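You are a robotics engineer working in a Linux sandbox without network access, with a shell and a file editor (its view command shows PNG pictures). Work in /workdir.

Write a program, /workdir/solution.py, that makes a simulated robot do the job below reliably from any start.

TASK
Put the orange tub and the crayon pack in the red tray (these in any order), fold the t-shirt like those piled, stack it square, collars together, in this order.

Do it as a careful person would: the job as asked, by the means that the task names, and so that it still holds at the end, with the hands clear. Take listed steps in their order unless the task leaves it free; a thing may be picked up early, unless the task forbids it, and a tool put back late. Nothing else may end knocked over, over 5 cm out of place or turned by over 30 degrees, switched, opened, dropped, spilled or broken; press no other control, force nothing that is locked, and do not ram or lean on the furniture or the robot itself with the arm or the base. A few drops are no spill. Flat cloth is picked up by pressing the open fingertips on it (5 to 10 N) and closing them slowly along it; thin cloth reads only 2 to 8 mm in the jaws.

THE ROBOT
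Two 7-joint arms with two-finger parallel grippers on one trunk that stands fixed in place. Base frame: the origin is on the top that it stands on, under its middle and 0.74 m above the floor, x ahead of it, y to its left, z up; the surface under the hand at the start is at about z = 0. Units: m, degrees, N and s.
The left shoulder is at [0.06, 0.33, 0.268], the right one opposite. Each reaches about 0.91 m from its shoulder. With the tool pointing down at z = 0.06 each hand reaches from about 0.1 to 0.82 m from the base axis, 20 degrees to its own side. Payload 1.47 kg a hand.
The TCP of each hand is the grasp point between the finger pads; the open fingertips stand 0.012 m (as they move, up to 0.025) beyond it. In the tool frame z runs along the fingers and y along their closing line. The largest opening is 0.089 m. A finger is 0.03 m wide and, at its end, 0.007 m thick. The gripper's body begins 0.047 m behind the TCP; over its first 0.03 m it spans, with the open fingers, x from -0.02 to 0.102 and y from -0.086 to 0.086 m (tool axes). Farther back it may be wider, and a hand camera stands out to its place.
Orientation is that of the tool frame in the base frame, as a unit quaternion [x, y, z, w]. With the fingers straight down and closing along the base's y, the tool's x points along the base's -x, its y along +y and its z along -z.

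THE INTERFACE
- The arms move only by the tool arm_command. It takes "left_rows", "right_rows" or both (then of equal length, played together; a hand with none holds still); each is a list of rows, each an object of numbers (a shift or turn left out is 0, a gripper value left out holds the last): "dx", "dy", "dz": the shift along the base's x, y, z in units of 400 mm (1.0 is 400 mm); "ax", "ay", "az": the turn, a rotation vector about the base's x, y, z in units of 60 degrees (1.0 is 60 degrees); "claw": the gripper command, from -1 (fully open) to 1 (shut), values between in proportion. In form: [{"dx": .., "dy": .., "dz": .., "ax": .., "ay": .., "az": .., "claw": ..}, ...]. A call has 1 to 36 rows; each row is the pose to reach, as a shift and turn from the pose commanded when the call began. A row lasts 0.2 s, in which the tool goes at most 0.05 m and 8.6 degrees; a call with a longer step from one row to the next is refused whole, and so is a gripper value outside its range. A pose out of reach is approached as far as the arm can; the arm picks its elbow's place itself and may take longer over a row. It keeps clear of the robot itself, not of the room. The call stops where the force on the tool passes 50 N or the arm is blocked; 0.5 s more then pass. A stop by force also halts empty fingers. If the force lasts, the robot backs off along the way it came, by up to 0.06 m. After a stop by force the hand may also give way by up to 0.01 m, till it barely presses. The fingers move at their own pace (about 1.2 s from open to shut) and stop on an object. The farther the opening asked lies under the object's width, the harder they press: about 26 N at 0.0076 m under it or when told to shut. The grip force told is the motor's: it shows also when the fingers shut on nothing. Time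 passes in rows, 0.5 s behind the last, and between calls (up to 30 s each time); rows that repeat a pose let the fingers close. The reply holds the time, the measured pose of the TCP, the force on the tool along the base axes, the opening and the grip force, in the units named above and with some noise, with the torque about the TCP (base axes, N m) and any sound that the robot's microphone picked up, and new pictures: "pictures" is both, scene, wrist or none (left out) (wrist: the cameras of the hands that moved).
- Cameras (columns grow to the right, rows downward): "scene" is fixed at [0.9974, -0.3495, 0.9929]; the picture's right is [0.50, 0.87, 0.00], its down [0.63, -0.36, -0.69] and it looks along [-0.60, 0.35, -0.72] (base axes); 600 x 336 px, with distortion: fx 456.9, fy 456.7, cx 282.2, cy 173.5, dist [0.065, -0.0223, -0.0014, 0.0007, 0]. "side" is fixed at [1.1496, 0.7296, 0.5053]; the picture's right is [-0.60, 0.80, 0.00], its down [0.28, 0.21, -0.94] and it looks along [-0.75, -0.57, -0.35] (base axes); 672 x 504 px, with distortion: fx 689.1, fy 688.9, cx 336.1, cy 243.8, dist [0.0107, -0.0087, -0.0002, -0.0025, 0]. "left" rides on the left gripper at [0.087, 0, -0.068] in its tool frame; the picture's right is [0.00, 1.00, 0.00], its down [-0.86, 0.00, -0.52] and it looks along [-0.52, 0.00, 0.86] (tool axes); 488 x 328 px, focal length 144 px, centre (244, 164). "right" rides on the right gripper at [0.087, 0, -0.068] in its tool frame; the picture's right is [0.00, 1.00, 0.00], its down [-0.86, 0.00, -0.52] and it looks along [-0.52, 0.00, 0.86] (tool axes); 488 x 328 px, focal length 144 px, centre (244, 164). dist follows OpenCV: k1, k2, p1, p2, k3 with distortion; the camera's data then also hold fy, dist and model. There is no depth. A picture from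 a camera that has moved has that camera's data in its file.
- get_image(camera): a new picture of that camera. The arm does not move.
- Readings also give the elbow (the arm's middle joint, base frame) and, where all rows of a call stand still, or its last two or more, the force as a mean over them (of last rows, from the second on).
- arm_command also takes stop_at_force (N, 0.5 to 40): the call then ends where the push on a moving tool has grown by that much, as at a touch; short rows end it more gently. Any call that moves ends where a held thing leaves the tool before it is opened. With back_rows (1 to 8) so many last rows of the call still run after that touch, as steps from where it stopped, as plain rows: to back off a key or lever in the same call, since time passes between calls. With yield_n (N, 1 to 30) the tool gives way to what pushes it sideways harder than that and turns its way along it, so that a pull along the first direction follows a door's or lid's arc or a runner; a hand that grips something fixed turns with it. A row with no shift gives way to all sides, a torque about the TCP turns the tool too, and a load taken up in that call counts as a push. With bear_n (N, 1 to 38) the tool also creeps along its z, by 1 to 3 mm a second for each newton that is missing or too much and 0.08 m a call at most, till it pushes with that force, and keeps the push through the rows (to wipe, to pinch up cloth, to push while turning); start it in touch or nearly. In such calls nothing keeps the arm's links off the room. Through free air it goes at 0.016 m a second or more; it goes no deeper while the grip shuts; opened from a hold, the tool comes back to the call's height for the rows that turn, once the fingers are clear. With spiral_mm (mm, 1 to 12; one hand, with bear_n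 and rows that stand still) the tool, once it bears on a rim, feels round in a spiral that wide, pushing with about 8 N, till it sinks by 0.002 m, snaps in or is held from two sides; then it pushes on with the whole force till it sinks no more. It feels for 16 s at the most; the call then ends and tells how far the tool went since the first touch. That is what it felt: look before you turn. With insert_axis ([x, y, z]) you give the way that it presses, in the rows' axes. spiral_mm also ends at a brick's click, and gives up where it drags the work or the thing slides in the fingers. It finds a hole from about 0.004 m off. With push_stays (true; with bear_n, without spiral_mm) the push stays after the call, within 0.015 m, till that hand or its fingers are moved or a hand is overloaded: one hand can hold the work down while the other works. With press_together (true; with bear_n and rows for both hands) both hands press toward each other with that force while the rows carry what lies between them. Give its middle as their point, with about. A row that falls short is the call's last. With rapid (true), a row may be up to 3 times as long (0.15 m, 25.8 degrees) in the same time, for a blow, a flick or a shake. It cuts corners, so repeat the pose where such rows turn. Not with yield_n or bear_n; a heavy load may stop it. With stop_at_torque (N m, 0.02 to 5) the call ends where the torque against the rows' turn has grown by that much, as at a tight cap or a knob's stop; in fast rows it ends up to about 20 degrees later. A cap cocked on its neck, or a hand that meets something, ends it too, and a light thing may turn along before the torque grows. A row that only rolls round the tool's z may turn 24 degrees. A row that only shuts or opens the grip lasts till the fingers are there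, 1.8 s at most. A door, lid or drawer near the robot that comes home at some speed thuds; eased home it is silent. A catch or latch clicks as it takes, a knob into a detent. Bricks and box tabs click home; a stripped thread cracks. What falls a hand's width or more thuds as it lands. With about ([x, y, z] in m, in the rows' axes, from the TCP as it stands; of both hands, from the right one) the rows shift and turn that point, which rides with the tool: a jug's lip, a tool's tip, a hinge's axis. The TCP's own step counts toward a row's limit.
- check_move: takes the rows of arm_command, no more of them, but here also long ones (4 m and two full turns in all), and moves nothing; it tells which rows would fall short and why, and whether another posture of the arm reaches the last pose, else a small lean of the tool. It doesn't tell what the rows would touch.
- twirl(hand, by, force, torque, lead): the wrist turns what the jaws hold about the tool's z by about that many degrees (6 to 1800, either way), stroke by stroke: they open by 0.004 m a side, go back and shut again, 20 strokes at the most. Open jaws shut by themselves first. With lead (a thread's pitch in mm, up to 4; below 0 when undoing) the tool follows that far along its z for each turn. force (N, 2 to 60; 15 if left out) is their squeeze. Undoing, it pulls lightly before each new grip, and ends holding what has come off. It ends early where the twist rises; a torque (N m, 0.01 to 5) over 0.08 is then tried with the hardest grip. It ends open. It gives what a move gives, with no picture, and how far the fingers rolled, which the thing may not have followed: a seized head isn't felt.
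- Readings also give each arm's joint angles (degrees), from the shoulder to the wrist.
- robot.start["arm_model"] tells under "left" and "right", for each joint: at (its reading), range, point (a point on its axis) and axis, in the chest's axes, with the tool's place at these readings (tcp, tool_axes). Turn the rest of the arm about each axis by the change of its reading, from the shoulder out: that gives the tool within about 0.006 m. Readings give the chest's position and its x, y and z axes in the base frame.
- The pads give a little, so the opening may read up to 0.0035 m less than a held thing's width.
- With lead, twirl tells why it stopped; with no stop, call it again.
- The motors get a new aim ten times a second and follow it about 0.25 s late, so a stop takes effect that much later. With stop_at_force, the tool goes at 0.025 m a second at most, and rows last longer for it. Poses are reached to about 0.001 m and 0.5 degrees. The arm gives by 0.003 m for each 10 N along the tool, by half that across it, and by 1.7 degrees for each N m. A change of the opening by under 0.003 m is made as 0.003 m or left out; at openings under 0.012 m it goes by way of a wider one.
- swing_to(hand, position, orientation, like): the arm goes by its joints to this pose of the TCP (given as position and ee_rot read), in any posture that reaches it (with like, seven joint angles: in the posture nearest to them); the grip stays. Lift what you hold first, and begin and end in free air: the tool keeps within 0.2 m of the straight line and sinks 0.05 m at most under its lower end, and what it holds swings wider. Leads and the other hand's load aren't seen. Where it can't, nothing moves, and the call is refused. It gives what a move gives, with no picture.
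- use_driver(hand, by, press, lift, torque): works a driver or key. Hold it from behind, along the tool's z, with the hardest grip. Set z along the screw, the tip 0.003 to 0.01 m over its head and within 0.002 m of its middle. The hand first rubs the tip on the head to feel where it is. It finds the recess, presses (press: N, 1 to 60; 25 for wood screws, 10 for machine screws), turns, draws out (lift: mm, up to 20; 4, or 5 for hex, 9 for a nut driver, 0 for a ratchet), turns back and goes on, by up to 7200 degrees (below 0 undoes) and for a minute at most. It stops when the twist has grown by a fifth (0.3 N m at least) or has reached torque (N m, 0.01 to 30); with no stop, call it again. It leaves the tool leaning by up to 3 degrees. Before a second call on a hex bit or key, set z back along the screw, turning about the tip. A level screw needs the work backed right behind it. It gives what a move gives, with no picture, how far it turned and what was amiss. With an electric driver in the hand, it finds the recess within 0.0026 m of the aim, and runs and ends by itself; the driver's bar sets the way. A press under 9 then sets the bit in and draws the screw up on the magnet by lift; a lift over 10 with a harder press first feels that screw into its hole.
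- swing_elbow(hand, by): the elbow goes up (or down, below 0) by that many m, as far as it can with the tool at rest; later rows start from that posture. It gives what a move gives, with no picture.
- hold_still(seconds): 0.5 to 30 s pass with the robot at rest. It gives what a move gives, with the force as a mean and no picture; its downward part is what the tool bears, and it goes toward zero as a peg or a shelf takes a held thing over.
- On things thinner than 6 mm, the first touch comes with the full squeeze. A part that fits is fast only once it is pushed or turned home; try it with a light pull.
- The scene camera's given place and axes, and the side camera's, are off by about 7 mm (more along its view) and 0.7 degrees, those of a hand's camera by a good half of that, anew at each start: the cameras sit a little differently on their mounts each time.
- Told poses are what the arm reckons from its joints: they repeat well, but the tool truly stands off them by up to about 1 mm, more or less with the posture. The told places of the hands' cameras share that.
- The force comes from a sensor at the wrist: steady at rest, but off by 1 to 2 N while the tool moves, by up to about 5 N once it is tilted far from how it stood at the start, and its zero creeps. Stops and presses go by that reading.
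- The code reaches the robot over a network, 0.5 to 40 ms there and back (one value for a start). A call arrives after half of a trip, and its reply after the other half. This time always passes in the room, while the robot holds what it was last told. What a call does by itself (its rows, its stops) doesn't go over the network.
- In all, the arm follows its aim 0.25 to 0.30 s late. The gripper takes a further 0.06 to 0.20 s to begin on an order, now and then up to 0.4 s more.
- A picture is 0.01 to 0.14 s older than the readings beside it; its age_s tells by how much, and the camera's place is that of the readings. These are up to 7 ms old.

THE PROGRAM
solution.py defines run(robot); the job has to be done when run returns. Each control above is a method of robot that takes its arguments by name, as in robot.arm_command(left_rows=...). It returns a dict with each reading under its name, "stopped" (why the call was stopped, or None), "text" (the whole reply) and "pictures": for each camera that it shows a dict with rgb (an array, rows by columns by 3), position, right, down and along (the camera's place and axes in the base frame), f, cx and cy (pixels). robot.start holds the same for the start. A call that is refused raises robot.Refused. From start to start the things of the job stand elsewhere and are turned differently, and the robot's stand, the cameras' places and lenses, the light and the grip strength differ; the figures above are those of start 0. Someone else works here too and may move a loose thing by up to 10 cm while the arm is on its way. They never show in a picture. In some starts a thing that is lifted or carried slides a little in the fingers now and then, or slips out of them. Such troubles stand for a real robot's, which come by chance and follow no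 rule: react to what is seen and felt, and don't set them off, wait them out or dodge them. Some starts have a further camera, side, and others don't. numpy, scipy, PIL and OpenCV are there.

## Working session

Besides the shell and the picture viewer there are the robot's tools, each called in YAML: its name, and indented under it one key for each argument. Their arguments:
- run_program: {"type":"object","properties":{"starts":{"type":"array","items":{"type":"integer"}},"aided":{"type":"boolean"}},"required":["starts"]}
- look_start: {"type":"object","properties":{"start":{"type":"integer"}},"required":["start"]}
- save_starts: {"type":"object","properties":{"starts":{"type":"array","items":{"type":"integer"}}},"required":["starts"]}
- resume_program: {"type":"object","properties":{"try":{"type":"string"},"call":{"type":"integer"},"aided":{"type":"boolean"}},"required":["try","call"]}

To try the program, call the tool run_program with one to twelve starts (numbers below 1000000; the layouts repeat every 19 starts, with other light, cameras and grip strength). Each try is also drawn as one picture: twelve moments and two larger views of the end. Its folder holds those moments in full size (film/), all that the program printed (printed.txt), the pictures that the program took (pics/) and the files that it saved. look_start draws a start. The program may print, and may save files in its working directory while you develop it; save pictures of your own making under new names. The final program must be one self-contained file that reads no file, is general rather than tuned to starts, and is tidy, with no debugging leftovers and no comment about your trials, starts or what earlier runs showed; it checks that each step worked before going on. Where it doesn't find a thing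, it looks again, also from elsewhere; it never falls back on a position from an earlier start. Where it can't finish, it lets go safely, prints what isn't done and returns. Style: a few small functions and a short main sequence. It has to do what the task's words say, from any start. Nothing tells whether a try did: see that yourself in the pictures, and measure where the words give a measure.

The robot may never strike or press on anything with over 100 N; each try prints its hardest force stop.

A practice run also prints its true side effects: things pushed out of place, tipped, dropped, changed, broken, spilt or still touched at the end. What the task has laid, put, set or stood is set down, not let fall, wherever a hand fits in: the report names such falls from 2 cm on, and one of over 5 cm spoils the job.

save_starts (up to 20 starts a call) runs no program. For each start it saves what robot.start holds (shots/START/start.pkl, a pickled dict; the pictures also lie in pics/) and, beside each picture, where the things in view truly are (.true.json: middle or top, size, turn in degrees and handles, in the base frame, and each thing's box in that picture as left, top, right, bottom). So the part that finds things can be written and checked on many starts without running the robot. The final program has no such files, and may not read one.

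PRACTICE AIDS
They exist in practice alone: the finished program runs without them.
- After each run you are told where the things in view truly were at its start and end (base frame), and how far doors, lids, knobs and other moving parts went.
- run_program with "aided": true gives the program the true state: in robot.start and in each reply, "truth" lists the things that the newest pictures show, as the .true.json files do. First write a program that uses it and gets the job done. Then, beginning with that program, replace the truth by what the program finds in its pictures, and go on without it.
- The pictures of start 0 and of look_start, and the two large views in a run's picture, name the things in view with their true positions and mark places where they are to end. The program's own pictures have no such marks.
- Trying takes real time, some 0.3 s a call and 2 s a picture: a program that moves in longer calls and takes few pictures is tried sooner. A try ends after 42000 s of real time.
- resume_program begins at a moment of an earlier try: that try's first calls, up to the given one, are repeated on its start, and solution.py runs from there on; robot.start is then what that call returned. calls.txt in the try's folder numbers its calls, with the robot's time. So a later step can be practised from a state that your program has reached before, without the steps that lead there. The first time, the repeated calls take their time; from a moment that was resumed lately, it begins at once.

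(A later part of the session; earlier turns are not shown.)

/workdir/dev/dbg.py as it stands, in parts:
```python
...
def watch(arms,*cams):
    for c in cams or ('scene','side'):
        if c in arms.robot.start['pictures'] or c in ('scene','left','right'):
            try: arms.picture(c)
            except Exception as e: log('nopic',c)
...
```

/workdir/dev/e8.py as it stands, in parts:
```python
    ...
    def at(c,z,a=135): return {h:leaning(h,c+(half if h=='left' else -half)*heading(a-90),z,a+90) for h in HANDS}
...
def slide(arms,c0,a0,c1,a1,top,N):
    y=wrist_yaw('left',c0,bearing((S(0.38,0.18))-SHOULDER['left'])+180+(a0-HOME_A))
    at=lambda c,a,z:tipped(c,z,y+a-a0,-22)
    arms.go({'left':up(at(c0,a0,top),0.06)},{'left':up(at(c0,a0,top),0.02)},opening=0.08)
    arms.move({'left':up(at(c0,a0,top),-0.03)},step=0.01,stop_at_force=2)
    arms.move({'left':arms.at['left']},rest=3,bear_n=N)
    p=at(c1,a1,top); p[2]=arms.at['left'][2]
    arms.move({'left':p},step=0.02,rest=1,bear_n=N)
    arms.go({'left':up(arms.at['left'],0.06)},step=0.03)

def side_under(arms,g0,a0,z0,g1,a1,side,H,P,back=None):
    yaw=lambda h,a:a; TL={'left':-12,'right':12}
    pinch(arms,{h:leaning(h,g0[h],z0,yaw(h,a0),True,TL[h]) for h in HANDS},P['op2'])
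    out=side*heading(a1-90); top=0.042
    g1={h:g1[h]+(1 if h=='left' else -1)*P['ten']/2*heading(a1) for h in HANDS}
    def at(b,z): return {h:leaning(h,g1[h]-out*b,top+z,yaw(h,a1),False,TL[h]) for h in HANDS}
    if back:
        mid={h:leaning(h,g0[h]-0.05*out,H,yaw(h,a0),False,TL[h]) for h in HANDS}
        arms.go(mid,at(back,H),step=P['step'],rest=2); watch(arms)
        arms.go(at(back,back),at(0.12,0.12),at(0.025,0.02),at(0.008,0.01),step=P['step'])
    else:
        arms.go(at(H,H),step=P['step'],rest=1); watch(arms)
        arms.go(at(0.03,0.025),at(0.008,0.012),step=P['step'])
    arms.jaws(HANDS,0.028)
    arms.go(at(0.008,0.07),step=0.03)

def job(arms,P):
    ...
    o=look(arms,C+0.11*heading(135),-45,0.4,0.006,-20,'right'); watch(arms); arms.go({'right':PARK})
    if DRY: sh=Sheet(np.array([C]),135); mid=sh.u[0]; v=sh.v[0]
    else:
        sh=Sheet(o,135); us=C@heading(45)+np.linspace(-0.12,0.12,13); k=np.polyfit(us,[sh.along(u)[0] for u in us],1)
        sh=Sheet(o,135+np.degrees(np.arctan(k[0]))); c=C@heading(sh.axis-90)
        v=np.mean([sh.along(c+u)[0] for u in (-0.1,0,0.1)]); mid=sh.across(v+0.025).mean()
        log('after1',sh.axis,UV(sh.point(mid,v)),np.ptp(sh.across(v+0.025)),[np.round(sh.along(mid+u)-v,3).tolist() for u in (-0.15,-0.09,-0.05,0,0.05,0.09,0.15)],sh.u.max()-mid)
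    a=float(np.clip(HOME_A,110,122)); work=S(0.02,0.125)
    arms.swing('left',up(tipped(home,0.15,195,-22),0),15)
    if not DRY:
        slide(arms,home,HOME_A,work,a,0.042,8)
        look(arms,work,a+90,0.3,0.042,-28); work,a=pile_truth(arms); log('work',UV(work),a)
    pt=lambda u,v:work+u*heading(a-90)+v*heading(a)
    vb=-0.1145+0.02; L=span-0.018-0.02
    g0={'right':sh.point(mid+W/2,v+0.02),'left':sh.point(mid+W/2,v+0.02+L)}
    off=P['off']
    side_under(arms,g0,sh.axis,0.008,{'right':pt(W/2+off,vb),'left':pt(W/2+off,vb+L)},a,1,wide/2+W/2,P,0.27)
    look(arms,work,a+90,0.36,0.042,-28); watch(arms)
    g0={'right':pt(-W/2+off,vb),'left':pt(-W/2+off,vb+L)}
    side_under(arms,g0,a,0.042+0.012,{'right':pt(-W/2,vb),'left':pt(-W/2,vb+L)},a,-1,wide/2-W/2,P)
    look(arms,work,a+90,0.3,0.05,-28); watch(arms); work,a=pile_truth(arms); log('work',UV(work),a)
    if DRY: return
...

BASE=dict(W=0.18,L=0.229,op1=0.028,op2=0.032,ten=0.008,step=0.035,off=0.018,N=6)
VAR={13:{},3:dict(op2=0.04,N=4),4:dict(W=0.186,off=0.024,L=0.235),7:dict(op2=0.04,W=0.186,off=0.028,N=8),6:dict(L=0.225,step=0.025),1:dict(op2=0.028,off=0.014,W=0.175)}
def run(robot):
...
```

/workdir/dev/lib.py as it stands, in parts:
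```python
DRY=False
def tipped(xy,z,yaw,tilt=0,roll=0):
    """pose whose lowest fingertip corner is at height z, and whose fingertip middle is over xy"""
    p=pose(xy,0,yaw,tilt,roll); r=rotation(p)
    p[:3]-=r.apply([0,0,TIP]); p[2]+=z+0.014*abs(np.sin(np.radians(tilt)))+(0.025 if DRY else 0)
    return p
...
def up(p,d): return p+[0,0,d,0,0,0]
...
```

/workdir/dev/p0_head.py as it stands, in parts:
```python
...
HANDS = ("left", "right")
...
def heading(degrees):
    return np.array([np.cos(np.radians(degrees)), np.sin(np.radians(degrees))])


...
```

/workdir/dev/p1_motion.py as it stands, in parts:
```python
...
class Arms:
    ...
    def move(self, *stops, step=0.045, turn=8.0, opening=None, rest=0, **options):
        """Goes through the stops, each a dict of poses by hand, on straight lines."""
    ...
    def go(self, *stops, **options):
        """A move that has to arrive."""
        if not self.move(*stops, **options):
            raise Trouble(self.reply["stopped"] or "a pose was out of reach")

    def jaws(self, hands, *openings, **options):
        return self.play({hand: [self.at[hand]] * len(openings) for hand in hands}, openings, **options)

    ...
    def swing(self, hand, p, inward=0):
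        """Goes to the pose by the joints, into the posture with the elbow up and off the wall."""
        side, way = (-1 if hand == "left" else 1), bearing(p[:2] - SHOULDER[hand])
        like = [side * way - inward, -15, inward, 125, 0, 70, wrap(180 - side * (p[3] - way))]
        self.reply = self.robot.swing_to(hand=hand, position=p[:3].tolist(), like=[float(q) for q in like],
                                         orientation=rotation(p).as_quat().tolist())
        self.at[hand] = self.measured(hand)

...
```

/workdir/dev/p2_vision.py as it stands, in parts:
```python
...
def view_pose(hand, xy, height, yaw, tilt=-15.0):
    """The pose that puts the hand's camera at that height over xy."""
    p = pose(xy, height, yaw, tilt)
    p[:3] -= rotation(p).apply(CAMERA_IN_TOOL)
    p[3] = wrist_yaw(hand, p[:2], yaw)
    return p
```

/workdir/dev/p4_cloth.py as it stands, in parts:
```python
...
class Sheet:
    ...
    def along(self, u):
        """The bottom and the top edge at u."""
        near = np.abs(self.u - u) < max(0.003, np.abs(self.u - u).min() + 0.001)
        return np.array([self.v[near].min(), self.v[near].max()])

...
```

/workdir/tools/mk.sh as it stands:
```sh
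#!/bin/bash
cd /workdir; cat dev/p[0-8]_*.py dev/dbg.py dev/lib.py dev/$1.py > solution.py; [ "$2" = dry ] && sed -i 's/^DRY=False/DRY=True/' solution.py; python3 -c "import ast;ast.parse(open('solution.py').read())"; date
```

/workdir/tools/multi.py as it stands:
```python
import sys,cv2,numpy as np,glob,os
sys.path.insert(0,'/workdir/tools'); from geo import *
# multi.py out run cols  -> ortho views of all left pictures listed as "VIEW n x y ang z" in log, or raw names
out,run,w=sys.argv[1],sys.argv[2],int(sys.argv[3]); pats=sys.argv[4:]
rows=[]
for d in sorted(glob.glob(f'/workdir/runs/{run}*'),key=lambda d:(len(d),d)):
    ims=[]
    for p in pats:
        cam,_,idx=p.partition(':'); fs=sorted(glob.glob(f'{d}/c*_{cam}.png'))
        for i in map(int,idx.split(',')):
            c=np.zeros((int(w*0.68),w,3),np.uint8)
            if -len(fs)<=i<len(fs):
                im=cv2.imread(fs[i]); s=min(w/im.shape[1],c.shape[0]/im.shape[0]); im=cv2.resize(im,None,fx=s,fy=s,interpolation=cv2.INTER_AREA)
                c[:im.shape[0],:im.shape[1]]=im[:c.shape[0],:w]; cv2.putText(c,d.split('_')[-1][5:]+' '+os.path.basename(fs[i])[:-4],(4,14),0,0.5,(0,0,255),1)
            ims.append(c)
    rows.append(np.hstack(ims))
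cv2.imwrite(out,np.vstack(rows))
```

View /workdir/out/a.png

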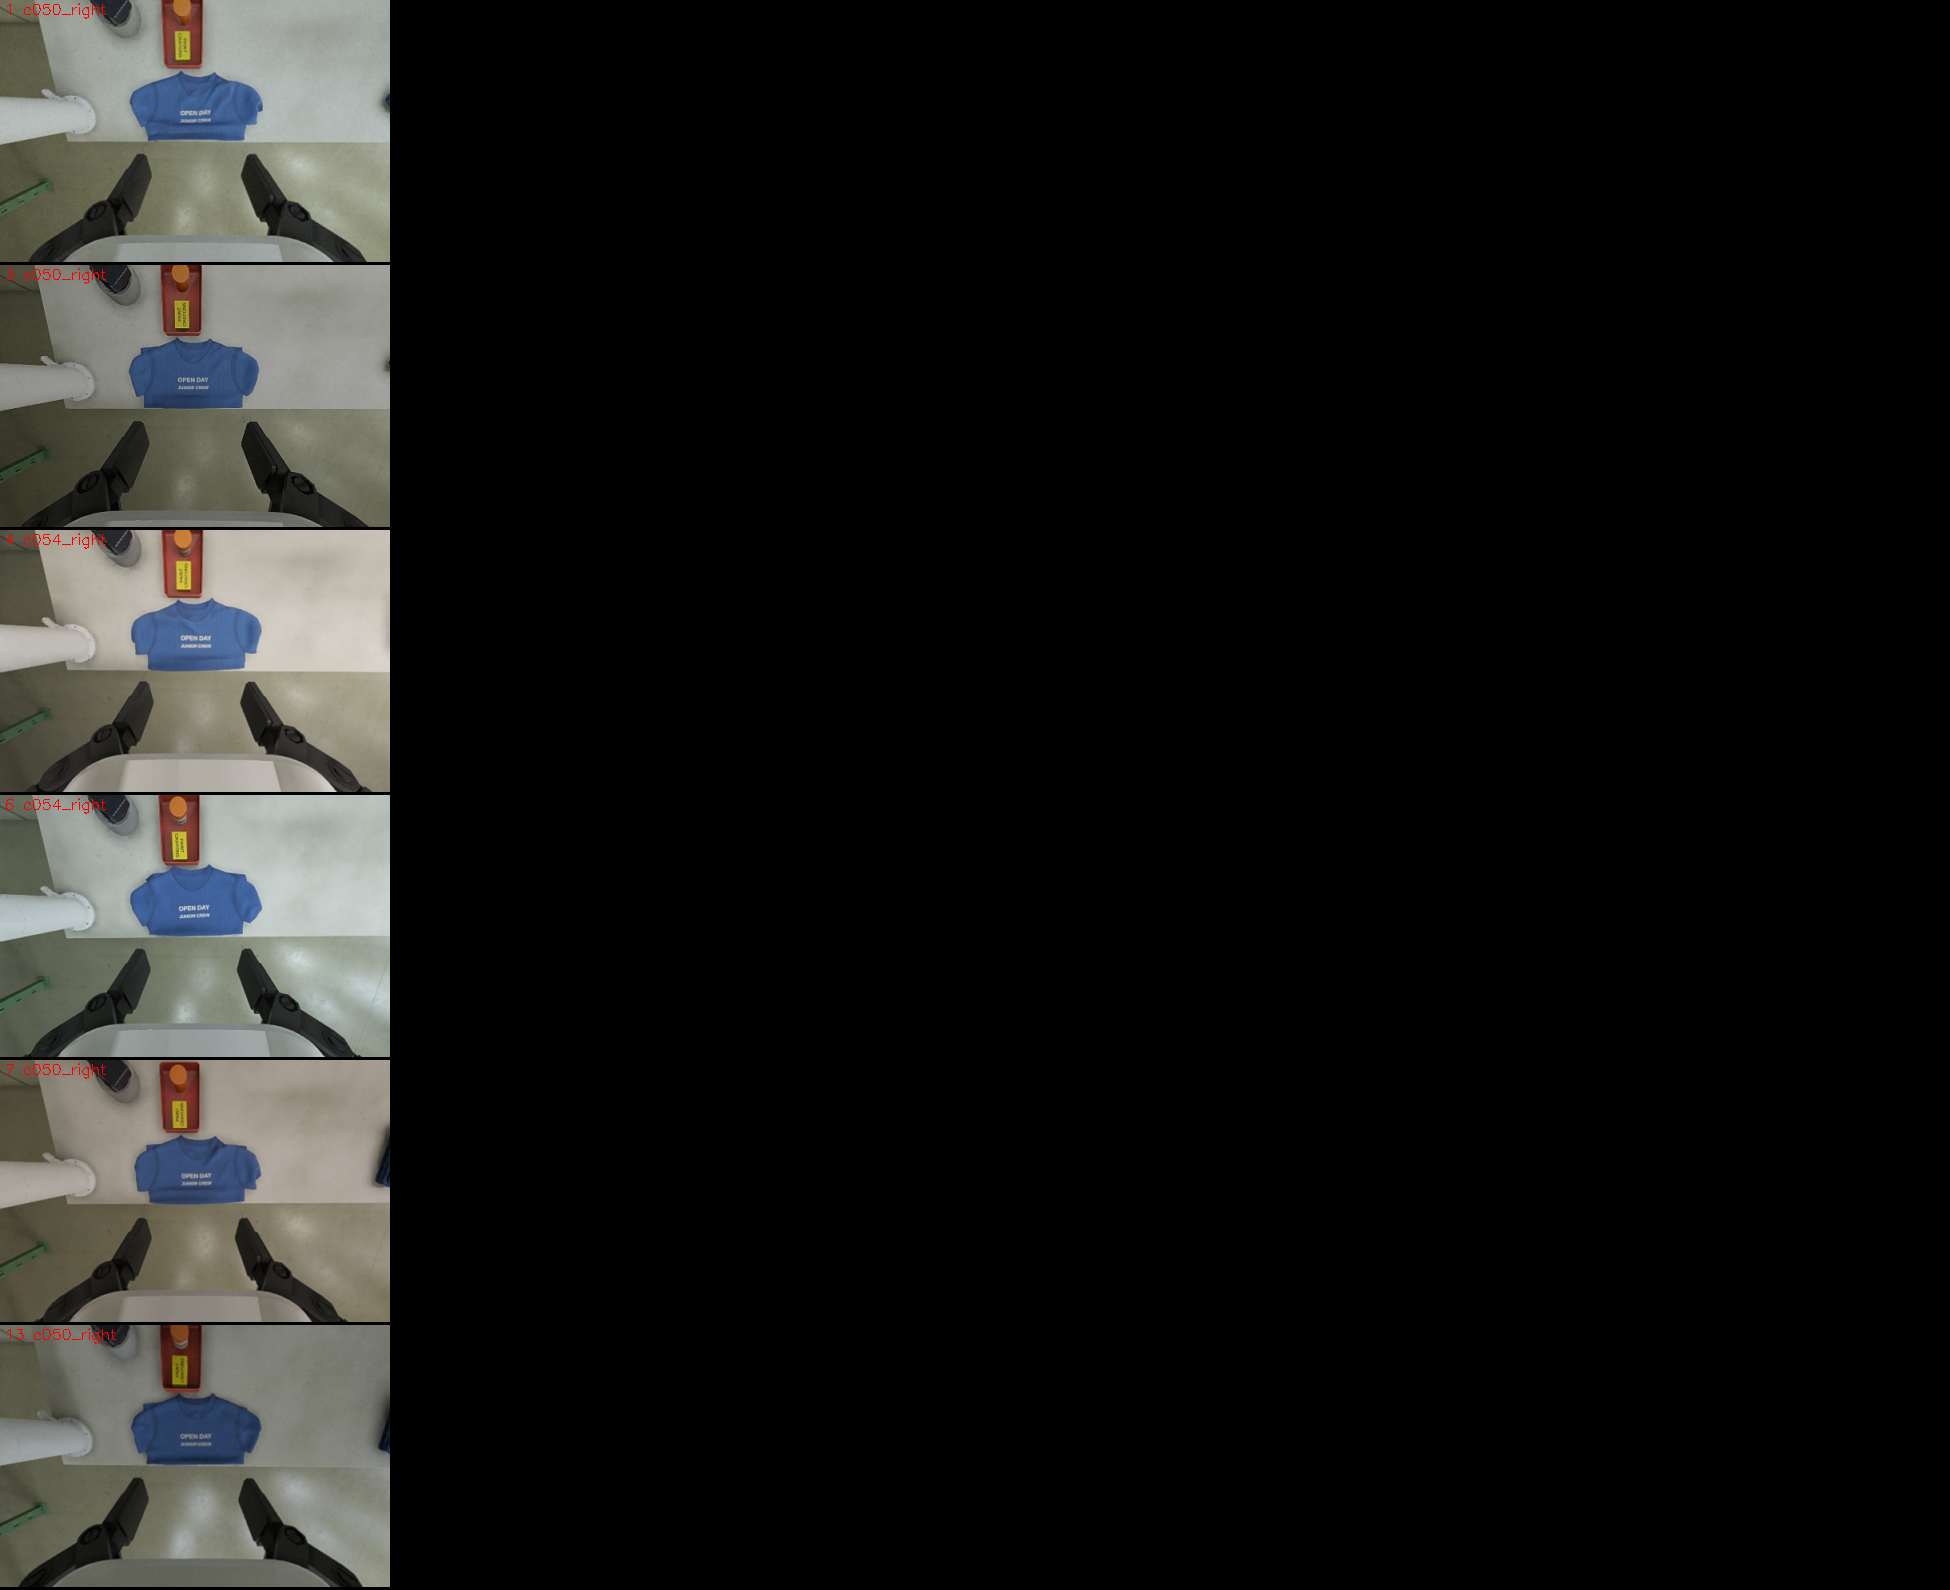

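```bash
cd /workdir; ls runs/013_start13; tail -22 runs/013_start13/log.txt | cut -c1-330; for s in 3 4 7 6 1; do echo == $s; grep -E "after1|shirt|work" runs/013_start$s/log.txt; tail -4 runs/013_start$s/log.txt | cut -c1-300; done; cat tools/geo.py
```

```text
c002_left.json
c002_left.png
c005_right.json
c005_right.png
c007_right.json
c007_right.png
c009_right.json
c009_right.png
c017_right.json
c017_right.png
c019_right.json
c019_right.png
c021_right.json
c021_right.png
c029_right.json
c029_right.png
c035_left.json
c035_left.png
c042_scene.json
c042_scene.png
c043_side.json
c043_side.png
c050_right.json
c050_right.png
c051_scene.json
c051_scene.png
c052_side.json
c052_side.png
calls.txt
film
film.png
log.txt
pics
printed.txt
solution.py
[40] t=62.1 248s L uv[0.124, 0.21] z0.0275 F[-0.4, 0.4, 6.5] op0.0048 g5.5 R uv[-0.165, 0.213] z0.0268 F[0.3, -0.3, 7.9] op0.0048 g5.4 eL[-0.15, 0.4] q[0, 24, -7, 122, 5, 33, 32] 
[41] t=67.5 208s L uv[-0.193, 0.164] z0.3303 F[-0.4, -0.1, -0.1] op0.0048 g4.9 R uv[-0.49, 0.162] z0.3309 F[0.8, 0.5, -0.3] op0.0048 g5.6 eL[-0.32, 0.57] q[17, -24, 11, 123, 4, 80, 72] 
[42] get_image scene
[43] get_image side
[44] t=71.1 162s L uv[-0.193, -0.03] z0.0304 F[-1.1, 0.8, 3.7] op0.0044 g22.4 R uv[-0.487, -0.032] z0.0307 F[-0.4, 0.8, 4.4] op0.0048 g5.6 eL[-0.21, 0.32] q[23, 31, 14, 109, -11, 40, 88] 
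[45] t=73.2 155s L uv[-0.194, -0.031] z0.0313 F[0.0, 0.0, 0.5] op0.0205 g0.0 R uv[-0.487, -0.032] z0.0316 F[0.7, -0.1, 0.4] op0.0196 g0.0 eL[-0.21, 0.32] q[23, 31, 14, 109, -10, 40, 88] 
[46] t=74.3 25s L uv[-0.193, -0.029] z0.0808 F[0.3, 0.3, 0.2] op0.0205 g0.1 R uv[-0.487, -0.032] z0.0817 F[0.0, -0.1, -0.1] op0.0196 g0.2 eL[-0.22, 0.35] q[22, 25, 15, 109, -8, 46, 87] 
[47] t=75.2 4s L uv[-0.193, -0.029] z0.1355 F[0.3, 0.3, -0.1] op0.0205 g0.1 R uv[-0.487, -0.032] z0.1353 F[0.4, 0.4, 0.4] op0.0196 g0.0 eL[-0.23, 0.37] q[22, 20, 16, 106, -6, 53, 86] 
[48] t=77.6 7s L uv[0.098, 0.221] z0.1962 F[0.3, 0.5, 0.1] op0.0884 g0.0 eL[-0.22, 0.47] q[-6, 2, 0, 119, 0, 58, 12] 
[49] t=80.7 11s R uv[-0.342, 0.013] z0.3008 F[0.8, 0.1, 0.2] op0.0884 g0.0  
[50] get_image right
[51] get_image scene
[52] get_image side
[53] t=83.0 6s R uv[-0.538, -0.048] z0.2445 F[0.2, -0.4, 0.1] op0.0884 g0.1  
after1 135.238 [-0.3422, -0.0381] 0.3319 [[0.003, 0.198], [0.0, 0.207], [0.0, 0.223], [0.0, 0.212], [-0.0, 0.223], [-0.0, 0.21], [0.003, 0.187]] 0.2155
[54] t=84.6 5s L uv[0.351, 0.12] z0.1783 F[-0.4, -0.4, 0.9] op0.0884 g0.0 eL[-0.08, 0.38] q[-11, 41, -2, 73, 0, 43, 2] 
[55] t=86.5 5s L uv[0.351, 0.119] z0.091 F[-0.2, -0.7, 0.8] op0.0796 g0.1 eL[-0.07, 0.37] q[-10, 47, -3, 78, 0, 32, 5] 
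[56] t=88.6 9s L uv[0.352, 0.119] z0.0612 F[-0.1, -0.7, 0.8] op0.0796 g0.0 eL[-0.06, 0.37] q[-10, 50, -3, 78, 0, 29, 5] stopped in row 4 (left hand): the force on the tool changed by as much as was asked; the commanded pose now lies on the row's line
[57] t=90.0 9s L uv[0.354, 0.118] z0.0584 F[-2.2, -1.0, 4.5] op0.0801 g1.1 eL[-0.06, 0.36] q[-10, 51, -3, 77, 0, 29, 5] 
[58] t=94.3 34s L uv[0.03, 0.121] z0.0529 F[5.1, 3.5, 27.6] op0.0845 g13.3 eL[-0.21, 0.4] q[23, 15, -16, 142, -7, -1, 16] 
[59] t=95.4 6s L uv[0.021, 0.128] z0.0936 F[-0.3, -0.4, 0.7] op0.0792 g0.1 eL[-0.23, 0.44] q[23, 6, -16, 143, -8, 8, 16] stopped in row 2 (left hand): the held thing left the tool; the commanded pose is now the measured one
TROUBLE stopped in row 2 (left hand): the held thing left the tool; the commanded pose is now the measured one
== 3
shirt 132.3859 0.3279 0.5128 0.446 span 0.2093
after1 135.1649 [-0.3496, -0.0464] 0.3392 [[0.002, 0.2], [0.001, 0.209], [-0.002, 0.228], [-0.002, 0.213], [0.001, 0.223], [0.001, 0.21], [0.0, 0.199]] 0.2178
[57] t=86.2 11s L uv[0.377, 0.164] z0.0597 F[-1.8, -0.4, 3.3] op0.0805 g0.6 eL[-0.05, 0.38] q[-14, 50, -2, 78, 2, 28, 0] 
[58] t=91.4 35s L uv[0.031, 0.12] z0.0544 F[9.2, 7.6, 28.4] op0.0821 g9.9 eL[-0.25, 0.37] q[47, 19, -38, 140, -7, 4, 38] 
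[59] t=92.5 7s L uv[0.019, 0.125] z0.0952 F[0.4, 0.2, -0.5] op0.0792 g0.0 eL[-0.25, 0.42] q[56, 9, -47, 141, -15, 12, 43] stopped in row 3 (left hand): the held thing left the tool; the commanded pose is now the measured one
TROUBLE stopped in row 3 (left hand): the held thing left the tool; the commanded pose is now the measured one
== 4
shirt 136.5089 0.3223 0.5068 0.4407 span 0.2147
after1 136.4453 [-0.3367, -0.0391] 0.3296 [[0.002, 0.189], [-0.002, 0.204], [0.0, 0.224], [-0.001, 0.212], [-0.002, 0.227], [-0.0, 0.207], [0.004, 0.192]] 0.2125
[61] t=95.9 10s L uv[0.375, 0.15] z0.0573 F[-2.0, -0.8, 4.0] op0.0803 g2.0 eL[-0.05, 0.38] q[-13, 51, -2, 76, 1, 29, 1] 
[62] t=100.5 41s L uv[0.032, 0.124] z0.0529 F[7.4, 5.9, 22.3] op0.0829 g11.6 eL[-0.19, 0.42] q[3, 14, 2, 143, -3, -1, 0] 
[63] t=101.3 6s L uv[0.02, 0.129] z0.0932 F[-0.1, 0.0, 0.0] op0.0784 g0.1 eL[-0.22, 0.45] q[-1, 6, 8, 144, 0, 8, -3] stopped in row 2 (left hand): the held thing left the tool; the commanded pose is now the measured one
TROUBLE stopped in row 2 (left hand): the held thing left the tool; the commanded pose is now the measured one
== 7
shirt 134.2556 0.3267 0.5129 0.4462 span 0.2101
after1 135.631 [-0.3362, -0.0508] 0.3286 [[0.003, 0.196], [0.001, 0.206], [0.001, 0.221], [-0.003, 0.208], [-0.001, 0.215], [-0.001, 0.195], [0.004, 0.189]] 0.213
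[57] t=89.7 8s L uv[0.357, 0.123] z0.058 F[-1.1, -0.2, 3.4] op0.0802 g1.1 eL[-0.05, 0.37] q[-12, 51, -1, 76, -1, 29, 6] 
[58] t=94.1 28s L uv[0.03, 0.119] z0.0531 F[4.8, 2.7, 29.8] op0.0832 g12.9 eL[-0.22, 0.39] q[30, 16, -23, 142, -11, 0, 26] 
[59] t=95.1 7s L uv[0.02, 0.127] z0.0855 F[0.3, 0.2, 0.0] op0.0783 g0.1 eL[-0.23, 0.43] q[30, 8, -23, 143, -13, 7, 26] stopped in row 3 (left hand): the held thing left the tool; the commanded pose is now the measured one
TROUBLE stopped in row 3 (left hand): the held thing left the tool; the commanded pose is now the measured one
== 6
shirt 134.8316 0.3286 0.5133 0.4453 span 0.2075
after1 135.6568 [-0.3391, -0.0377] 0.3267 [[0.005, 0.191], [-0.002, 0.207], [-0.002, 0.218], [-0.002, 0.213], [-0.001, 0.224], [-0.002, 0.207], [0.003, 0.197]] 0.2236
[61] t=94.5 10s L uv[0.404, 0.264] z0.0566 F[-1.6, -0.3, 3.0] op0.0805 g1.1 eL[-0.04, 0.43] q[-27, 47, 2, 84, 2, 26, -10] 
[62] t=99.5 30s L uv[0.026, 0.123] z0.0517 F[3.1, 4.7, 23.7] op0.0843 g11.2 eL[-0.23, 0.39] q[33, 16, -24, 142, -4, 0, 19] 
[63] t=100.3 5s L uv[0.018, 0.128] z0.0953 F[0.2, 0.4, -0.6] op0.0801 g0.1 eL[-0.24, 0.44] q[38, 6, -30, 143, -10, 9, 23] stopped in row 2 (left hand): the held thing left the tool; the commanded pose is now the measured one
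TROUBLE stopped in row 2 (left hand): the held thing left the tool; the commanded pose is now the measured one
== 1
shirt 135.0286 0.3207 0.5024 0.4347 span 0.2126
after1 134.5037 [-0.3427, -0.0364] 0.3372 [[-0.003, 0.183], [0.0, 0.2], [0.0, 0.217], [0.001, 0.204], [0.001, 0.212], [-0.001, 0.199], [-0.001, 0.186]] 0.2216
[57] t=96.7 13s L uv[0.372, 0.138] z0.0572 F[-1.6, -0.6, 3.9] op0.0805 g1.2 eL[-0.05, 0.37] q[-13, 52, -2, 75, 1, 30, 3] 
[58] t=101.3 39s L uv[0.031, 0.117] z0.0531 F[9.0, 8.2, 33.0] op0.0828 g12.3 eL[-0.25, 0.37] q[50, 20, -40, 139, -9, 6, 46] 
[59] t=102.2 7s L uv[0.018, 0.125] z0.0813 F[0.2, -0.1, -0.5] op0.0791 g0.0 eL[-0.26, 0.4] q[56, 13, -46, 140, -14, 12, 48] stopped in row 3 (left hand): the held thing left the tool; the commanded pose is now the measured one
TROUBLE stopped in row 3 (left hand): the held thing left the tool; the commanded pose is now the measured one
import numpy as np,cv2,pickle,json
def project(cam,P):
    P=np.asarray(P,float)-np.asarray(cam['position'])
    z=P@np.asarray(cam['along']); z=np.where(z>1e-3,z,np.nan)
    x=P@np.asarray(cam['right'])/z; y=P@np.asarray(cam['down'])/z
    if cam.get('dist') is not None:
        k1,k2,p1,p2,k3=cam['dist']; r=x*x+y*y; g=1+k1*r+k2*r*r+k3*r**3
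        bad=r>1.2
        x,y=x*g+2*p1*x*y+p2*(r+2*x*x),y*g+p1*(r+2*y*y)+2*p2*x*y
        x=np.where(bad,np.nan,x)
    return np.stack([cam['f']*x+cam['cx'],cam.get('fy',cam['f'])*y+cam['cy']],-1)
def ortho(cam,c,ang,w,h,res=0.001,z=0.0):
    a=np.radians(ang);U=np.array([np.cos(a),np.sin(a),0]);V=np.array([-np.sin(a),np.cos(a),0])
    u=np.arange(-w/2,w/2,res);v=-np.arange(-h/2,h/2,res)
    P=np.array([c[0],c[1],z])+u[None,:,None]*U+v[:,None,None]*V
    q=np.nan_to_num(project(cam,P),nan=-10).astype(np.float32)
    return cv2.remap(np.ascontiguousarray(cam['rgb']),q[...,0],q[...,1],cv2.INTER_CUBIC)
def loadpic(p):
    cam=json.load(open(p[:-4]+'.json'));cam['rgb']=cv2.imread(p)[:,:,::-1];return cam
def save(p,im): cv2.imwrite(p,np.ascontiguousarray(im[:,:,::-1]))
```

```bash
cd /workdir; python3 - <<'E'
s=open('dev/e8.py').read()
s=s.replace("""    arms.move({'left':p},step=0.02,rest=1,bear_n=N)
    arms.go({'left':up(arms.at['left'],0.06)},step=0.03)
""","""    arms.move({'left':p},step=0.02,rest=3,bear_n=N)
    p=up(arms.at['left'],0.06); arms.move({'left':p},step=0.02); arms.go({'left':p},step=0.03)
""")
s=s.replace("vb=-0.1145+0.02; L=span-0.018-0.02","vb=-0.1145+0.02; L=(span if DRY else min(span,sh.along(mid+W/2)[1]-v))-0.02-0.02")
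s=s.replace("""    arms.jaws(HANDS,0.028)
    arms.go(at(0.008,0.07),step=0.03)""","""    arms.jaws(HANDS,0.028)
    arms.move(at(0.008,0.07),step=0.03); arms.go(at(0.008,0.07),step=0.03)""")
s=s.replace("""    arms.swing('left',up(tipped(home,0.15,195,-22),0),15)
""","""    arms.swing('left',view_pose('left',home-0.04*heading(20),0.3,195,-32),15); watch(arms,'left')
    arms.swing('left',up(tipped(home,0.15,195,-22),0),15)
""")
s=s.replace("slide(arms,home,HOME_A,work,a,0.042,8)","slide(arms,home,HOME_A,work,a,0.042,P['N0'])")
s=s.replace("off=0.018,N=6)","off=0.018,N=6,N0=8)").replace("3:dict(op2=0.04,N=4)","3:dict(op2=0.04,N=4,N0=5)").replace("1:dict(op2=0.028,","1:dict(N0=6,op2=0.028,")
open('dev/e8.py','w').write(s)
E
tools/mk.sh e8
```

```text
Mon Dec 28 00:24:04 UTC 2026
```

run_program:
  starts: [13,3,4,7,6,1]
  aided: true

```text
start 13: the program ran to its end; ended at 179 s after 114 calls; force stops 0; side effects: crew pile was pushed out of place; picture: runs/014_start13/film.png
truly, at the start (base frame, m): orange tub middle [0.197, -0.147, 0.021], turned 19.0 degrees; odds tray top [0.156, 0.085, 0.004], turned 135.0 degrees; crayon pack middle [0.304, -0.073, 0.011], turned -173.0 degrees; blue t-shirt middle [0.446, 0.309, 0.002], its own corners (two of the hem, then the upper outer ends) [[0.491, 0.028, 0.002], [0.727, 0.262, 0.002], [0.544, 0.568, 0.003], [0.186, 0.213, 0.003]], the middle of its top edge [0.303, 0.453, 0.002], 100% lying open; folded blue t-shirt middle [0.788, 0.498, 0.031], turned 50.0 degrees; folded blue t-shirt middle [0.781, 0.511, 0.01], turned 47.0 degrees
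truly, at the end (base frame, m): orange tub middle [0.121, 0.117, 0.025], turned 18.0 degrees; odds tray top [0.156, 0.086, 0.004], turned 135.0 degrees; crayon pack middle [0.178, 0.058, 0.015], turned 134.0 degrees; blue t-shirt middle [0.61, 0.188, 0.047], its own corners (two of the hem, then the upper outer ends) [[0.466, 0.108, 0.002], [0.585, 0.169, 0.042], [0.597, 0.201, 0.043], [0.589, 0.161, 0.054]], the middle of its top edge [0.583, 0.266, 0.054], 24% lying open; folded blue t-shirt middle [0.546, 0.271, 0.031], turned 31.0 degrees; folded blue t-shirt middle [0.55, 0.285, 0.01], turned 29.0 degrees; red tray middle [0.156, 0.086, 0.015], turned 135.0 degrees

start 3: the program ran to its end; ended at 175 s after 114 calls; force stops 0; side effects: crew pile was pushed out of place; picture: runs/014_start3/film.png
truly, at the start (base frame, m): orange tub middle [0.316, 0.031, 0.021], turned -147.0 degrees; odds tray top [0.156, 0.085, 0.004], turned 135.0 degrees; crayon pack middle [0.261, -0.139, 0.011], turned 136.0 degrees; blue t-shirt middle [0.419, 0.307, 0.002], its own corners (two of the hem, then the upper outer ends) [[0.454, 0.023, 0.002], [0.699, 0.249, 0.002], [0.527, 0.562, 0.002], [0.156, 0.22, 0.003]], the middle of its top edge [0.282, 0.456, 0.002], 100% lying open; folded blue t-shirt middle [0.773, 0.546, 0.031], turned 24.0 degrees; red tray middle [0.156, 0.085, 0.015], turned 135.0 degrees
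truly, at the end (base frame, m): orange tub middle [0.12, 0.122, 0.025], turned -147.0 degrees; odds tray top [0.156, 0.085, 0.004], turned 135.0 degrees; crayon pack middle [0.18, 0.06, 0.015], turned 135.0 degrees; blue t-shirt middle [0.644, 0.269, 0.039], its own corners (two of the hem, then the upper outer ends) [[0.665, 0.118, -0.015], [0.569, 0.225, 0.043], [0.635, 0.352, 0.041], [0.605, 0.239, 0.055]], the middle of its top edge [0.632, 0.422, 0.025], 27% lying open; folded blue t-shirt middle [0.556, 0.279, 0.031], turned 28.0 degrees; folded blue t-shirt middle [0.56, 0.293, 0.01], turned 25.0 degrees; red tray middle [0.156, 0.085, 0.015], turned 135.0 degrees

start 4: the program ran to its end; ended at 182 s after 114 calls; force stops 0; side effects: crew pile was pushed out of place; picture: runs/014_start4/film.png
truly, at the start (base frame, m): orange tub middle [0.258, -0.052, 0.021], turned 13.0 degrees; odds tray top [0.156, 0.085, 0.004], turned 135.0 degrees; crayon pack middle [0.137, -0.093, 0.011], turned 145.0 degrees; blue t-shirt middle [0.42, 0.321, 0.002], its own corners (two of the hem, then the upper outer ends) [[0.474, 0.041, 0.002], [0.702, 0.283, 0.002], [0.51, 0.583, 0.003], [0.163, 0.216, 0.003]], the middle of its top edge [0.272, 0.46, 0.002], 100% lying open; red tray middle [0.156, 0.085, 0.015], turned 135.0 degrees
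truly, at the end (base frame, m): orange tub middle [0.126, 0.117, 0.025], turned 14.0 degrees; odds tray top [0.156, 0.086, 0.004], turned 135.0 degrees; crayon pack middle [0.178, 0.064, 0.015], turned 135.0 degrees; blue t-shirt middle [0.606, 0.265, 0.041], its own corners (two of the hem, then the upper outer ends) [[0.468, 0.17, 0.002], [0.564, 0.249, 0.043], [0.616, 0.357, 0.035], [0.467, 0.195, 0.057]], the middle of its top edge [0.58, 0.413, 0.037], 38% lying open; folded blue t-shirt middle [0.551, 0.275, 0.031], turned 30.0 degrees; folded blue t-shirt middle [0.556, 0.289, 0.01], turned 28.0 degrees; red tray middle [0.156, 0.086, 0.015], turned 135.0 degrees

start 7: the program ran to its end; ended at 184 s after 114 calls; force stops 0; side effects: crew pile was pushed out of place; picture: runs/014_start7/film.png
truly, at the start (base frame, m): orange tub middle [0.294, -0.102, 0.021], turned -87.0 degrees; odds tray top [0.156, 0.085, 0.004], turned 135.0 degrees; crayon pack middle [0.355, -0.007, 0.011], turned 173.0 degrees; blue t-shirt middle [0.428, 0.323, 0.002], its own corners (two of the hem, then the upper outer ends) [[0.471, 0.041, 0.002], [0.709, 0.274, 0.002], [0.528, 0.582, 0.003], [0.167, 0.229, 0.003]], the middle of its top edge [0.286, 0.468, 0.002], 100% lying open; folded blue t-shirt middle [0.787, 0.503, 0.031], turned 45.0 degrees; folded blue t-shirt middle [0.786, 0.517, 0.01], turned 42.0 degrees
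truly, at the end (base frame, m): orange tub middle [0.123, 0.115, 0.025], turned -88.0 degrees; odds tray top [0.156, 0.085, 0.004], turned 135.0 degrees; crayon pack middle [0.182, 0.053, 0.015], turned 135.0 degrees; blue t-shirt middle [0.812, 0.425, 0.025], its own corners (two of the hem, then the upper outer ends) [[0.771, 0.415, 0.002], [0.858, 0.506, 0.026], [0.835, 0.481, 0.023], [0.748, 0.353, 0.001]], the middle of its top edge [0.869, 0.517, 0.031], 17% lying open; folded blue t-shirt middle [0.54, 0.267, 0.031], turned 29.0 degrees; folded blue t-shirt middle [0.544, 0.28, 0.01], turned 26.0 degrees; red tray middle [0.156, 0.085, 0.015], turned 135.0 degrees

start 6: the program ran to its end; ended at 182 s after 114 calls; force stops 0; side effects: crew pile was pushed out of place; picture: runs/014_start6/film.png
truly, at the start (base frame, m): orange tub middle [0.282, 0.012, 0.021], turned 17.0 degrees; odds tray top [0.156, 0.085, 0.004], turned 135.0 degrees; crayon pack middle [0.42, 0.053, 0.011], turned -31.0 degrees; blue t-shirt middle [0.452, 0.326, 0.002], its own corners (two of the hem, then the upper outer ends) [[0.498, 0.045, 0.002], [0.733, 0.28, 0.002], [0.549, 0.586, 0.003], [0.192, 0.229, 0.003]], the middle of its top edge [0.308, 0.47, 0.002], 100% lying open; folded blue t-shirt middle [0.721, 0.635, 0.031], turned 46.0 degrees; folded blue t-shirt middle [0.719, 0.648, 0.01], turned 43.0 degrees; red tray middle [0.156, 0.085, 0.015], turned 135.0 degrees
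truly, at the end (base frame, m): orange tub middle [0.125, 0.114, 0.025], turned 18.0 degrees; odds tray top [0.156, 0.086, 0.004], turned 135.0 degrees; crayon pack middle [0.181, 0.056, 0.015], turned -45.0 degrees; blue t-shirt middle [0.721, 0.593, 0.042], its own corners (two of the hem, then the upper outer ends) [[0.578, 0.573, 0.009], [0.72, 0.681, 0.046], [0.702, 0.608, 0.042], [0.574, 0.486, 0.002]], the middle of its top edge [0.674, 0.697, 0.046], 36% lying open; red tray middle [0.156, 0.086, 0.015], turned 135.0 degrees

start 1: the program ran to its end; ended at 187 s after 114 calls; force stops 0; side effects: crew pile was pushed out of place; picture: runs/014_start1/film.png
truly, at the start (base frame, m): orange tub middle [0.369, 0.062, 0.021], turned -66.0 degrees; odds tray top [0.156, 0.085, 0.004], turned 135.0 degrees; crayon pack middle [0.093, -0.078, 0.011], turned -64.0 degrees; blue t-shirt middle [0.452, 0.326, 0.002], its own corners (two of the hem, then the upper outer ends) [[0.498, 0.045, 0.002], [0.733, 0.28, 0.002], [0.549, 0.586, 0.003], [0.192, 0.229, 0.003]], the middle of its top edge [0.308, 0.47, 0.002], 100% lying open; folded blue t-shirt middle [0.787, 0.526, 0.031], turned 15.0 degrees; folded blue t-shirt middle [0.79, 0.534, 0.01], turned 12.0 degrees
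truly, at the end (base frame, m): orange tub middle [0.122, 0.121, 0.025], turned -66.0 degrees; crayon pack middle [0.176, 0.063, 0.015], turned -45.0 degrees; blue t-shirt middle [0.599, 0.228, 0.053], its own corners (two of the hem, then the upper outer ends) [[0.532, 0.107, 0.002], [0.538, 0.207, 0.043], [0.556, 0.304, 0.054], [0.554, 0.176, 0.053]], the middle of its top edge [0.584, 0.326, 0.05], 26% lying open; folded blue t-shirt middle [0.561, 0.28, 0.031], turned 27.0 degrees; folded blue t-shirt middle [0.564, 0.292, 0.01], turned 25.0 degrees; red tray middle [0.156, 0.086, 0.015], turned 135.0 degrees
```

```bash
cd /workdir; ls runs/014_start13 | grep png | tr '\n' ' '; sed -n '/after1/,$p' runs/014_start13/log.txt | sed -E 's/, /,/g; s/eL.*\] //' | cut -c1-190; python3 tools/multi.py out/a.png 014 390 left:2,3,4,5,6
```

```text
c002_left.png c005_right.png c007_right.png c009_right.png c017_right.png c019_right.png c021_right.png c029_right.png c035_left.png c042_scene.png c043_side.png c050_right.png c051_scene.png c052_side.png c055_left.png c066_left.png c073_scene.png c074_side.png c082_left.png c083_scene.png c084_side.png c091_scene.png c092_side.png c100_left.png c101_scene.png c102_side.png c112_left.png c113_scene.png c114_side.png film.png after1 135.9404 [-0.3393,-0.0388] 0.3321 [[0.005,0.201],[0.001,0.211],[0.0,0.225],[-0.001,0.212],[0.001,0.225],[0.0,0.21],[0.002,0.195]] 0.213
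[54] t=83.8 3s L uv[0.291,0.151] z0.1961 F[-0.6,-0.8,1.0] op0.0889 g0.2 
[55] get_image left
[56] t=85.5 3s L uv[0.351,0.12] z0.1782 F[-0.2,-0.6,0.9] op0.0889 g0.0 
[57] t=87.4 4s L uv[0.352,0.12] z0.0926 F[-0.3,-0.6,0.8] op0.0801 g0.1 
[58] t=89.6 5s L uv[0.352,0.119] z0.0612 F[-0.1,-0.5,0.7] op0.0801 g0.1 stopped in row 4 (left hand): the force on the tool changed by as much as was asked; the commanded pose now lies on th
[59] t=90.9 7s L uv[0.354,0.118] z0.059 F[-0.7,-0.7,3.5] op0.0803 g0.8 
[60] t=95.7 24s L uv[0.026,0.123] z0.0543 F[5.7,1.2,21.2] op0.0821 g8.3 
[61] t=96.7 6s L uv[0.019,0.129] z0.0952 F[-0.2,-0.2,0.8] op0.0783 g0.1 stopped in row 3 (left hand): the held thing left the tool; the commanded pose is now the measured one
[62] t=98.2 5s L uv[0.025,0.123] z0.112 F[-0.1,-0.5,1.0] op0.0783 g0.1 
[63] t=99.0 1s L uv[0.025,0.124] z0.1375 F[0.3,-0.3,0.9] op0.0783 g0.0 R uv[-0.539,-0.048] z0.2441 F[0.5,-0.2,0.2] op0.0889 g0.1 
[64] t=99.7 2s R uv[-0.539,-0.048] z0.2441 F[0.5,-0.3,0.1] op0.0889 g0.1  
[65] t=101.5 6s L uv[-0.024,0.136] z0.1976 F[-0.6,-0.7,0.5] op0.0884 g0.0 
[66] get_image left
work [0.029,0.123] 122.0
[67] t=104.3 8s L uv[-0.253,0.158] z0.1351 F[0.3,0.3,0.6] op0.0884 g0.0 
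[68] t=108.1 14s R uv[-0.252,-0.023] z0.1291 F[0.8,-0.3,0.2] op0.0323 g0.0  
[69] t=109.0 7s L uv[-0.252,0.158] z0.0552 F[0.6,0.7,0.7] op0.0319 g0.1 R uv[-0.252,-0.023] z0.0492 F[0.6,0.2,0.2] op0.0323 g0.1 
[70] t=110.0 20s L uv[-0.253,0.158] z0.0347 F[0.3,0.3,0.8] op0.0317 g0.1 R uv[-0.252,-0.023] z0.0309 F[-0.3,-0.4,3.5] op0.0323 g0.0 
[71] t=115.7 210s L uv[-0.253,0.155] z0.029 F[0.9,-0.2,4.2] op0.0 g0.7 R uv[-0.25,-0.023] z0.031 F[0.1,-0.3,7.4] op0.0064 g13.9 
[72] t=120.2 148s L uv[-0.109,0.243] z0.4125 F[0.4,0.2,0.4] op0.0 g0.9 R uv[-0.154,0.059] z0.4094 F[0.8,-0.4,-0.8] op0.0059 g13.9 
[73] get_image scene
[74] get_image side
[75] t=124.0 142s L uv[0.146,0.184] z0.0777 F[0.3,0.4,0.6] op0.0 g0.6 R uv[0.085,0.002] z0.0728 F[0.7,-0.7,3.3] op0.0048 g21.8 
[76] t=125.3 49s L uv[0.146,0.184] z0.0777 F[0.2,0.5,0.6] op0.0279 g0.0 R uv[0.085,0.002] z0.0738 F[1.1,-0.3,4.1] op0.0284 g0.0 
[77] t=126.4 29s L uv[0.145,0.184] z0.1386 F[0.5,0.3,0.5] op0.0279 g0.1 R uv[0.084,0.003] z0.1303 F[0.9,0.4,0.3] op0.0279 g0.0 
[78] t=127.2 4s L uv[0.145,0.184] z0.1383 F[0.4,0.4,0.3] op0.0279 g0.0 R uv[0.085,0.003] z0.1303 F[0.7,0.3,0.3] op0.0279 g0.1 
[79] t=128.0 3s L uv[0.145,0.184] z0.1384 F[0.4,0.4,0.4] op0.0279 g0.2 R uv[0.085,0.003] z0.1354 F[0.9,0.3,0.3] op0.0279 g0.0 
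[80] t=132.3 10s R uv[-0.538,-0.047] z0.2456 F[0.4,-0.5,0.2] op0.0889 g0.1  
[81] t=135.5 7s L uv[-0.015,0.134] z0.2581 F[-0.5,-0.8,0.2] op0.0889 g0.1 
[82] get_image left
[83] get_image scene
[84] get_image side
[85] t=138.9 9s L uv[-0.023,0.218] z0.1805 F[0.5,0.3,0.4] op0.0889 g0.0 
[86] t=143.0 10s R uv[-0.066,0.043] z0.1773 F[1.2,-0.3,0.4] op0.0323 g0.1  
[87] t=144.0 11s L uv[-0.023,0.218] z0.1021 F[0.4,0.3,0.8] op0.0348 g1.1 R uv[-0.065,0.042] z0.0981 F[1.0,-0.7,0.6] op0.0323 g0.0 
[88] t=145.1 30s L uv[-0.023,0.218] z0.0817 F[0.5,0.2,0.4] op0.0319 g0.0 R uv[-0.066,0.043] z0.0772 F[0.7,-0.1,0.3] op0.0323 g0.1 
[89] t=147.4 88s L uv[-0.023,0.215] z0.0676 F[0.4,0.7,1.4] op0.0 g17.1 R uv[-0.065,0.044] z0.07 F[1.7,-0.6,5.8] op0.0035 g21.9 
[90] t=149.7 78s L uv[0.12,0.189] z0.2325 F[0.4,0.1,0.3] op0.0 g17.5 R uv[0.063,0.008] z0.2262 F[0.8,-0.3,-0.2] op0.0035 g21.6 
[91] get_image scene
[92] get_image side
[93] t=151.9 78s L uv[-0.032,0.224] z0.0803 F[0.4,0.3,0.5] op0.0 g17.2 R uv[-0.075,0.042] z0.0776 F[1.2,-0.1,0.4] op0.0033 g21.8 
[94] t=153.0 38s L uv[-0.032,0.224] z0.0803 F[0.4,0.3,0.5] op0.0279 g0.0 R uv[-0.075,0.042] z0.0776 F[0.8,-0.3,0.2] op0.0284 g0.1 
[95] t=154.0 26s L uv[-0.032,0.224] z0.1387 F[0.6,0.3,0.5] op0.0279 g0.0 R uv[-0.076,0.042] z0.1346 F[0.7,-0.3,-0.3] op0.0284 g0.0 
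[96] t=154.7 2s L uv[-0.032,0.224] z0.1383 F[0.4,0.4,0.5] op0.0279 g0.1 R uv[-0.075,0.042] z0.1348 F[0.9,-0.3,-0.1] op0.0284 g0.1 
[97] t=155.5 4s L uv[-0.033,0.224] z0.1392 F[0.6,0.5,0.4] op0.0279 g0.1 R uv[-0.075,0.042] z0.1359 F[0.6,-0.2,-0.2] op0.0284 g0.1 
[98] t=159.7 11s R uv[-0.537,-0.046] z0.2454 F[0.8,-0.2,0.1] op0.0889 g0.0  
[99] t=162.9 8s L uv[-0.015,0.133] z0.1981 F[-0.2,-0.9,0.3] op0.0889 g0.1 
[100] get_image left
[101] get_image scene
[102] get_image side
work [0.0276,0.1259] 121.0
[103] t=164.7 5s L uv[0.02,0.133] z0.1076 F[0.1,-0.3,0.8] op0.0801 g0.0 
[104] t=167.4 70s L uv[0.021,0.132] z0.0648 F[-0.4,0.2,2.8] op0.0801 g0.1 stopped in row 5 (left hand): the force on the tool changed by as much as was asked; the commanded pose now lies on 
[105] t=168.7 39s L uv[0.021,0.131] z0.064 F[-0.7,-0.5,5.1] op0.0807 g1.9 
[106] t=173.3 64s L uv[0.354,0.119] z0.0567 F[0.0,-0.7,0.4] op0.0801 g0.0 
[107] t=174.4 3s L uv[0.354,0.12] z0.1164 F[0.3,-0.5,0.6] op0.0801 g0.0 
[108] t=175.2 2s L uv[0.354,0.12] z0.1165 F[0.1,-0.5,0.6] op0.0801 g0.0 
[109] t=176.1 1s L uv[0.354,0.12] z0.1403 F[0.1,-0.5,1.0] op0.0801 g0.2 R uv[-0.537,-0.047] z0.2456 F[0.4,-0.4,0.2] op0.0889 g0.0 
[110] t=176.8 1s R uv[-0.537,-0.047] z0.2456 F[0.6,-0.3,0.0] op0.0889 g0.1  
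[111] t=178.6 4s L uv[0.285,0.13] z0.1965 F[-0.6,-0.5,0.4] op0.0889 g0.1 
[112] get_image left
[113] get_image scene
[114] get_image side
home [0.788,0.498] 140.0 (array([0.546,0.271]),121.0)
```

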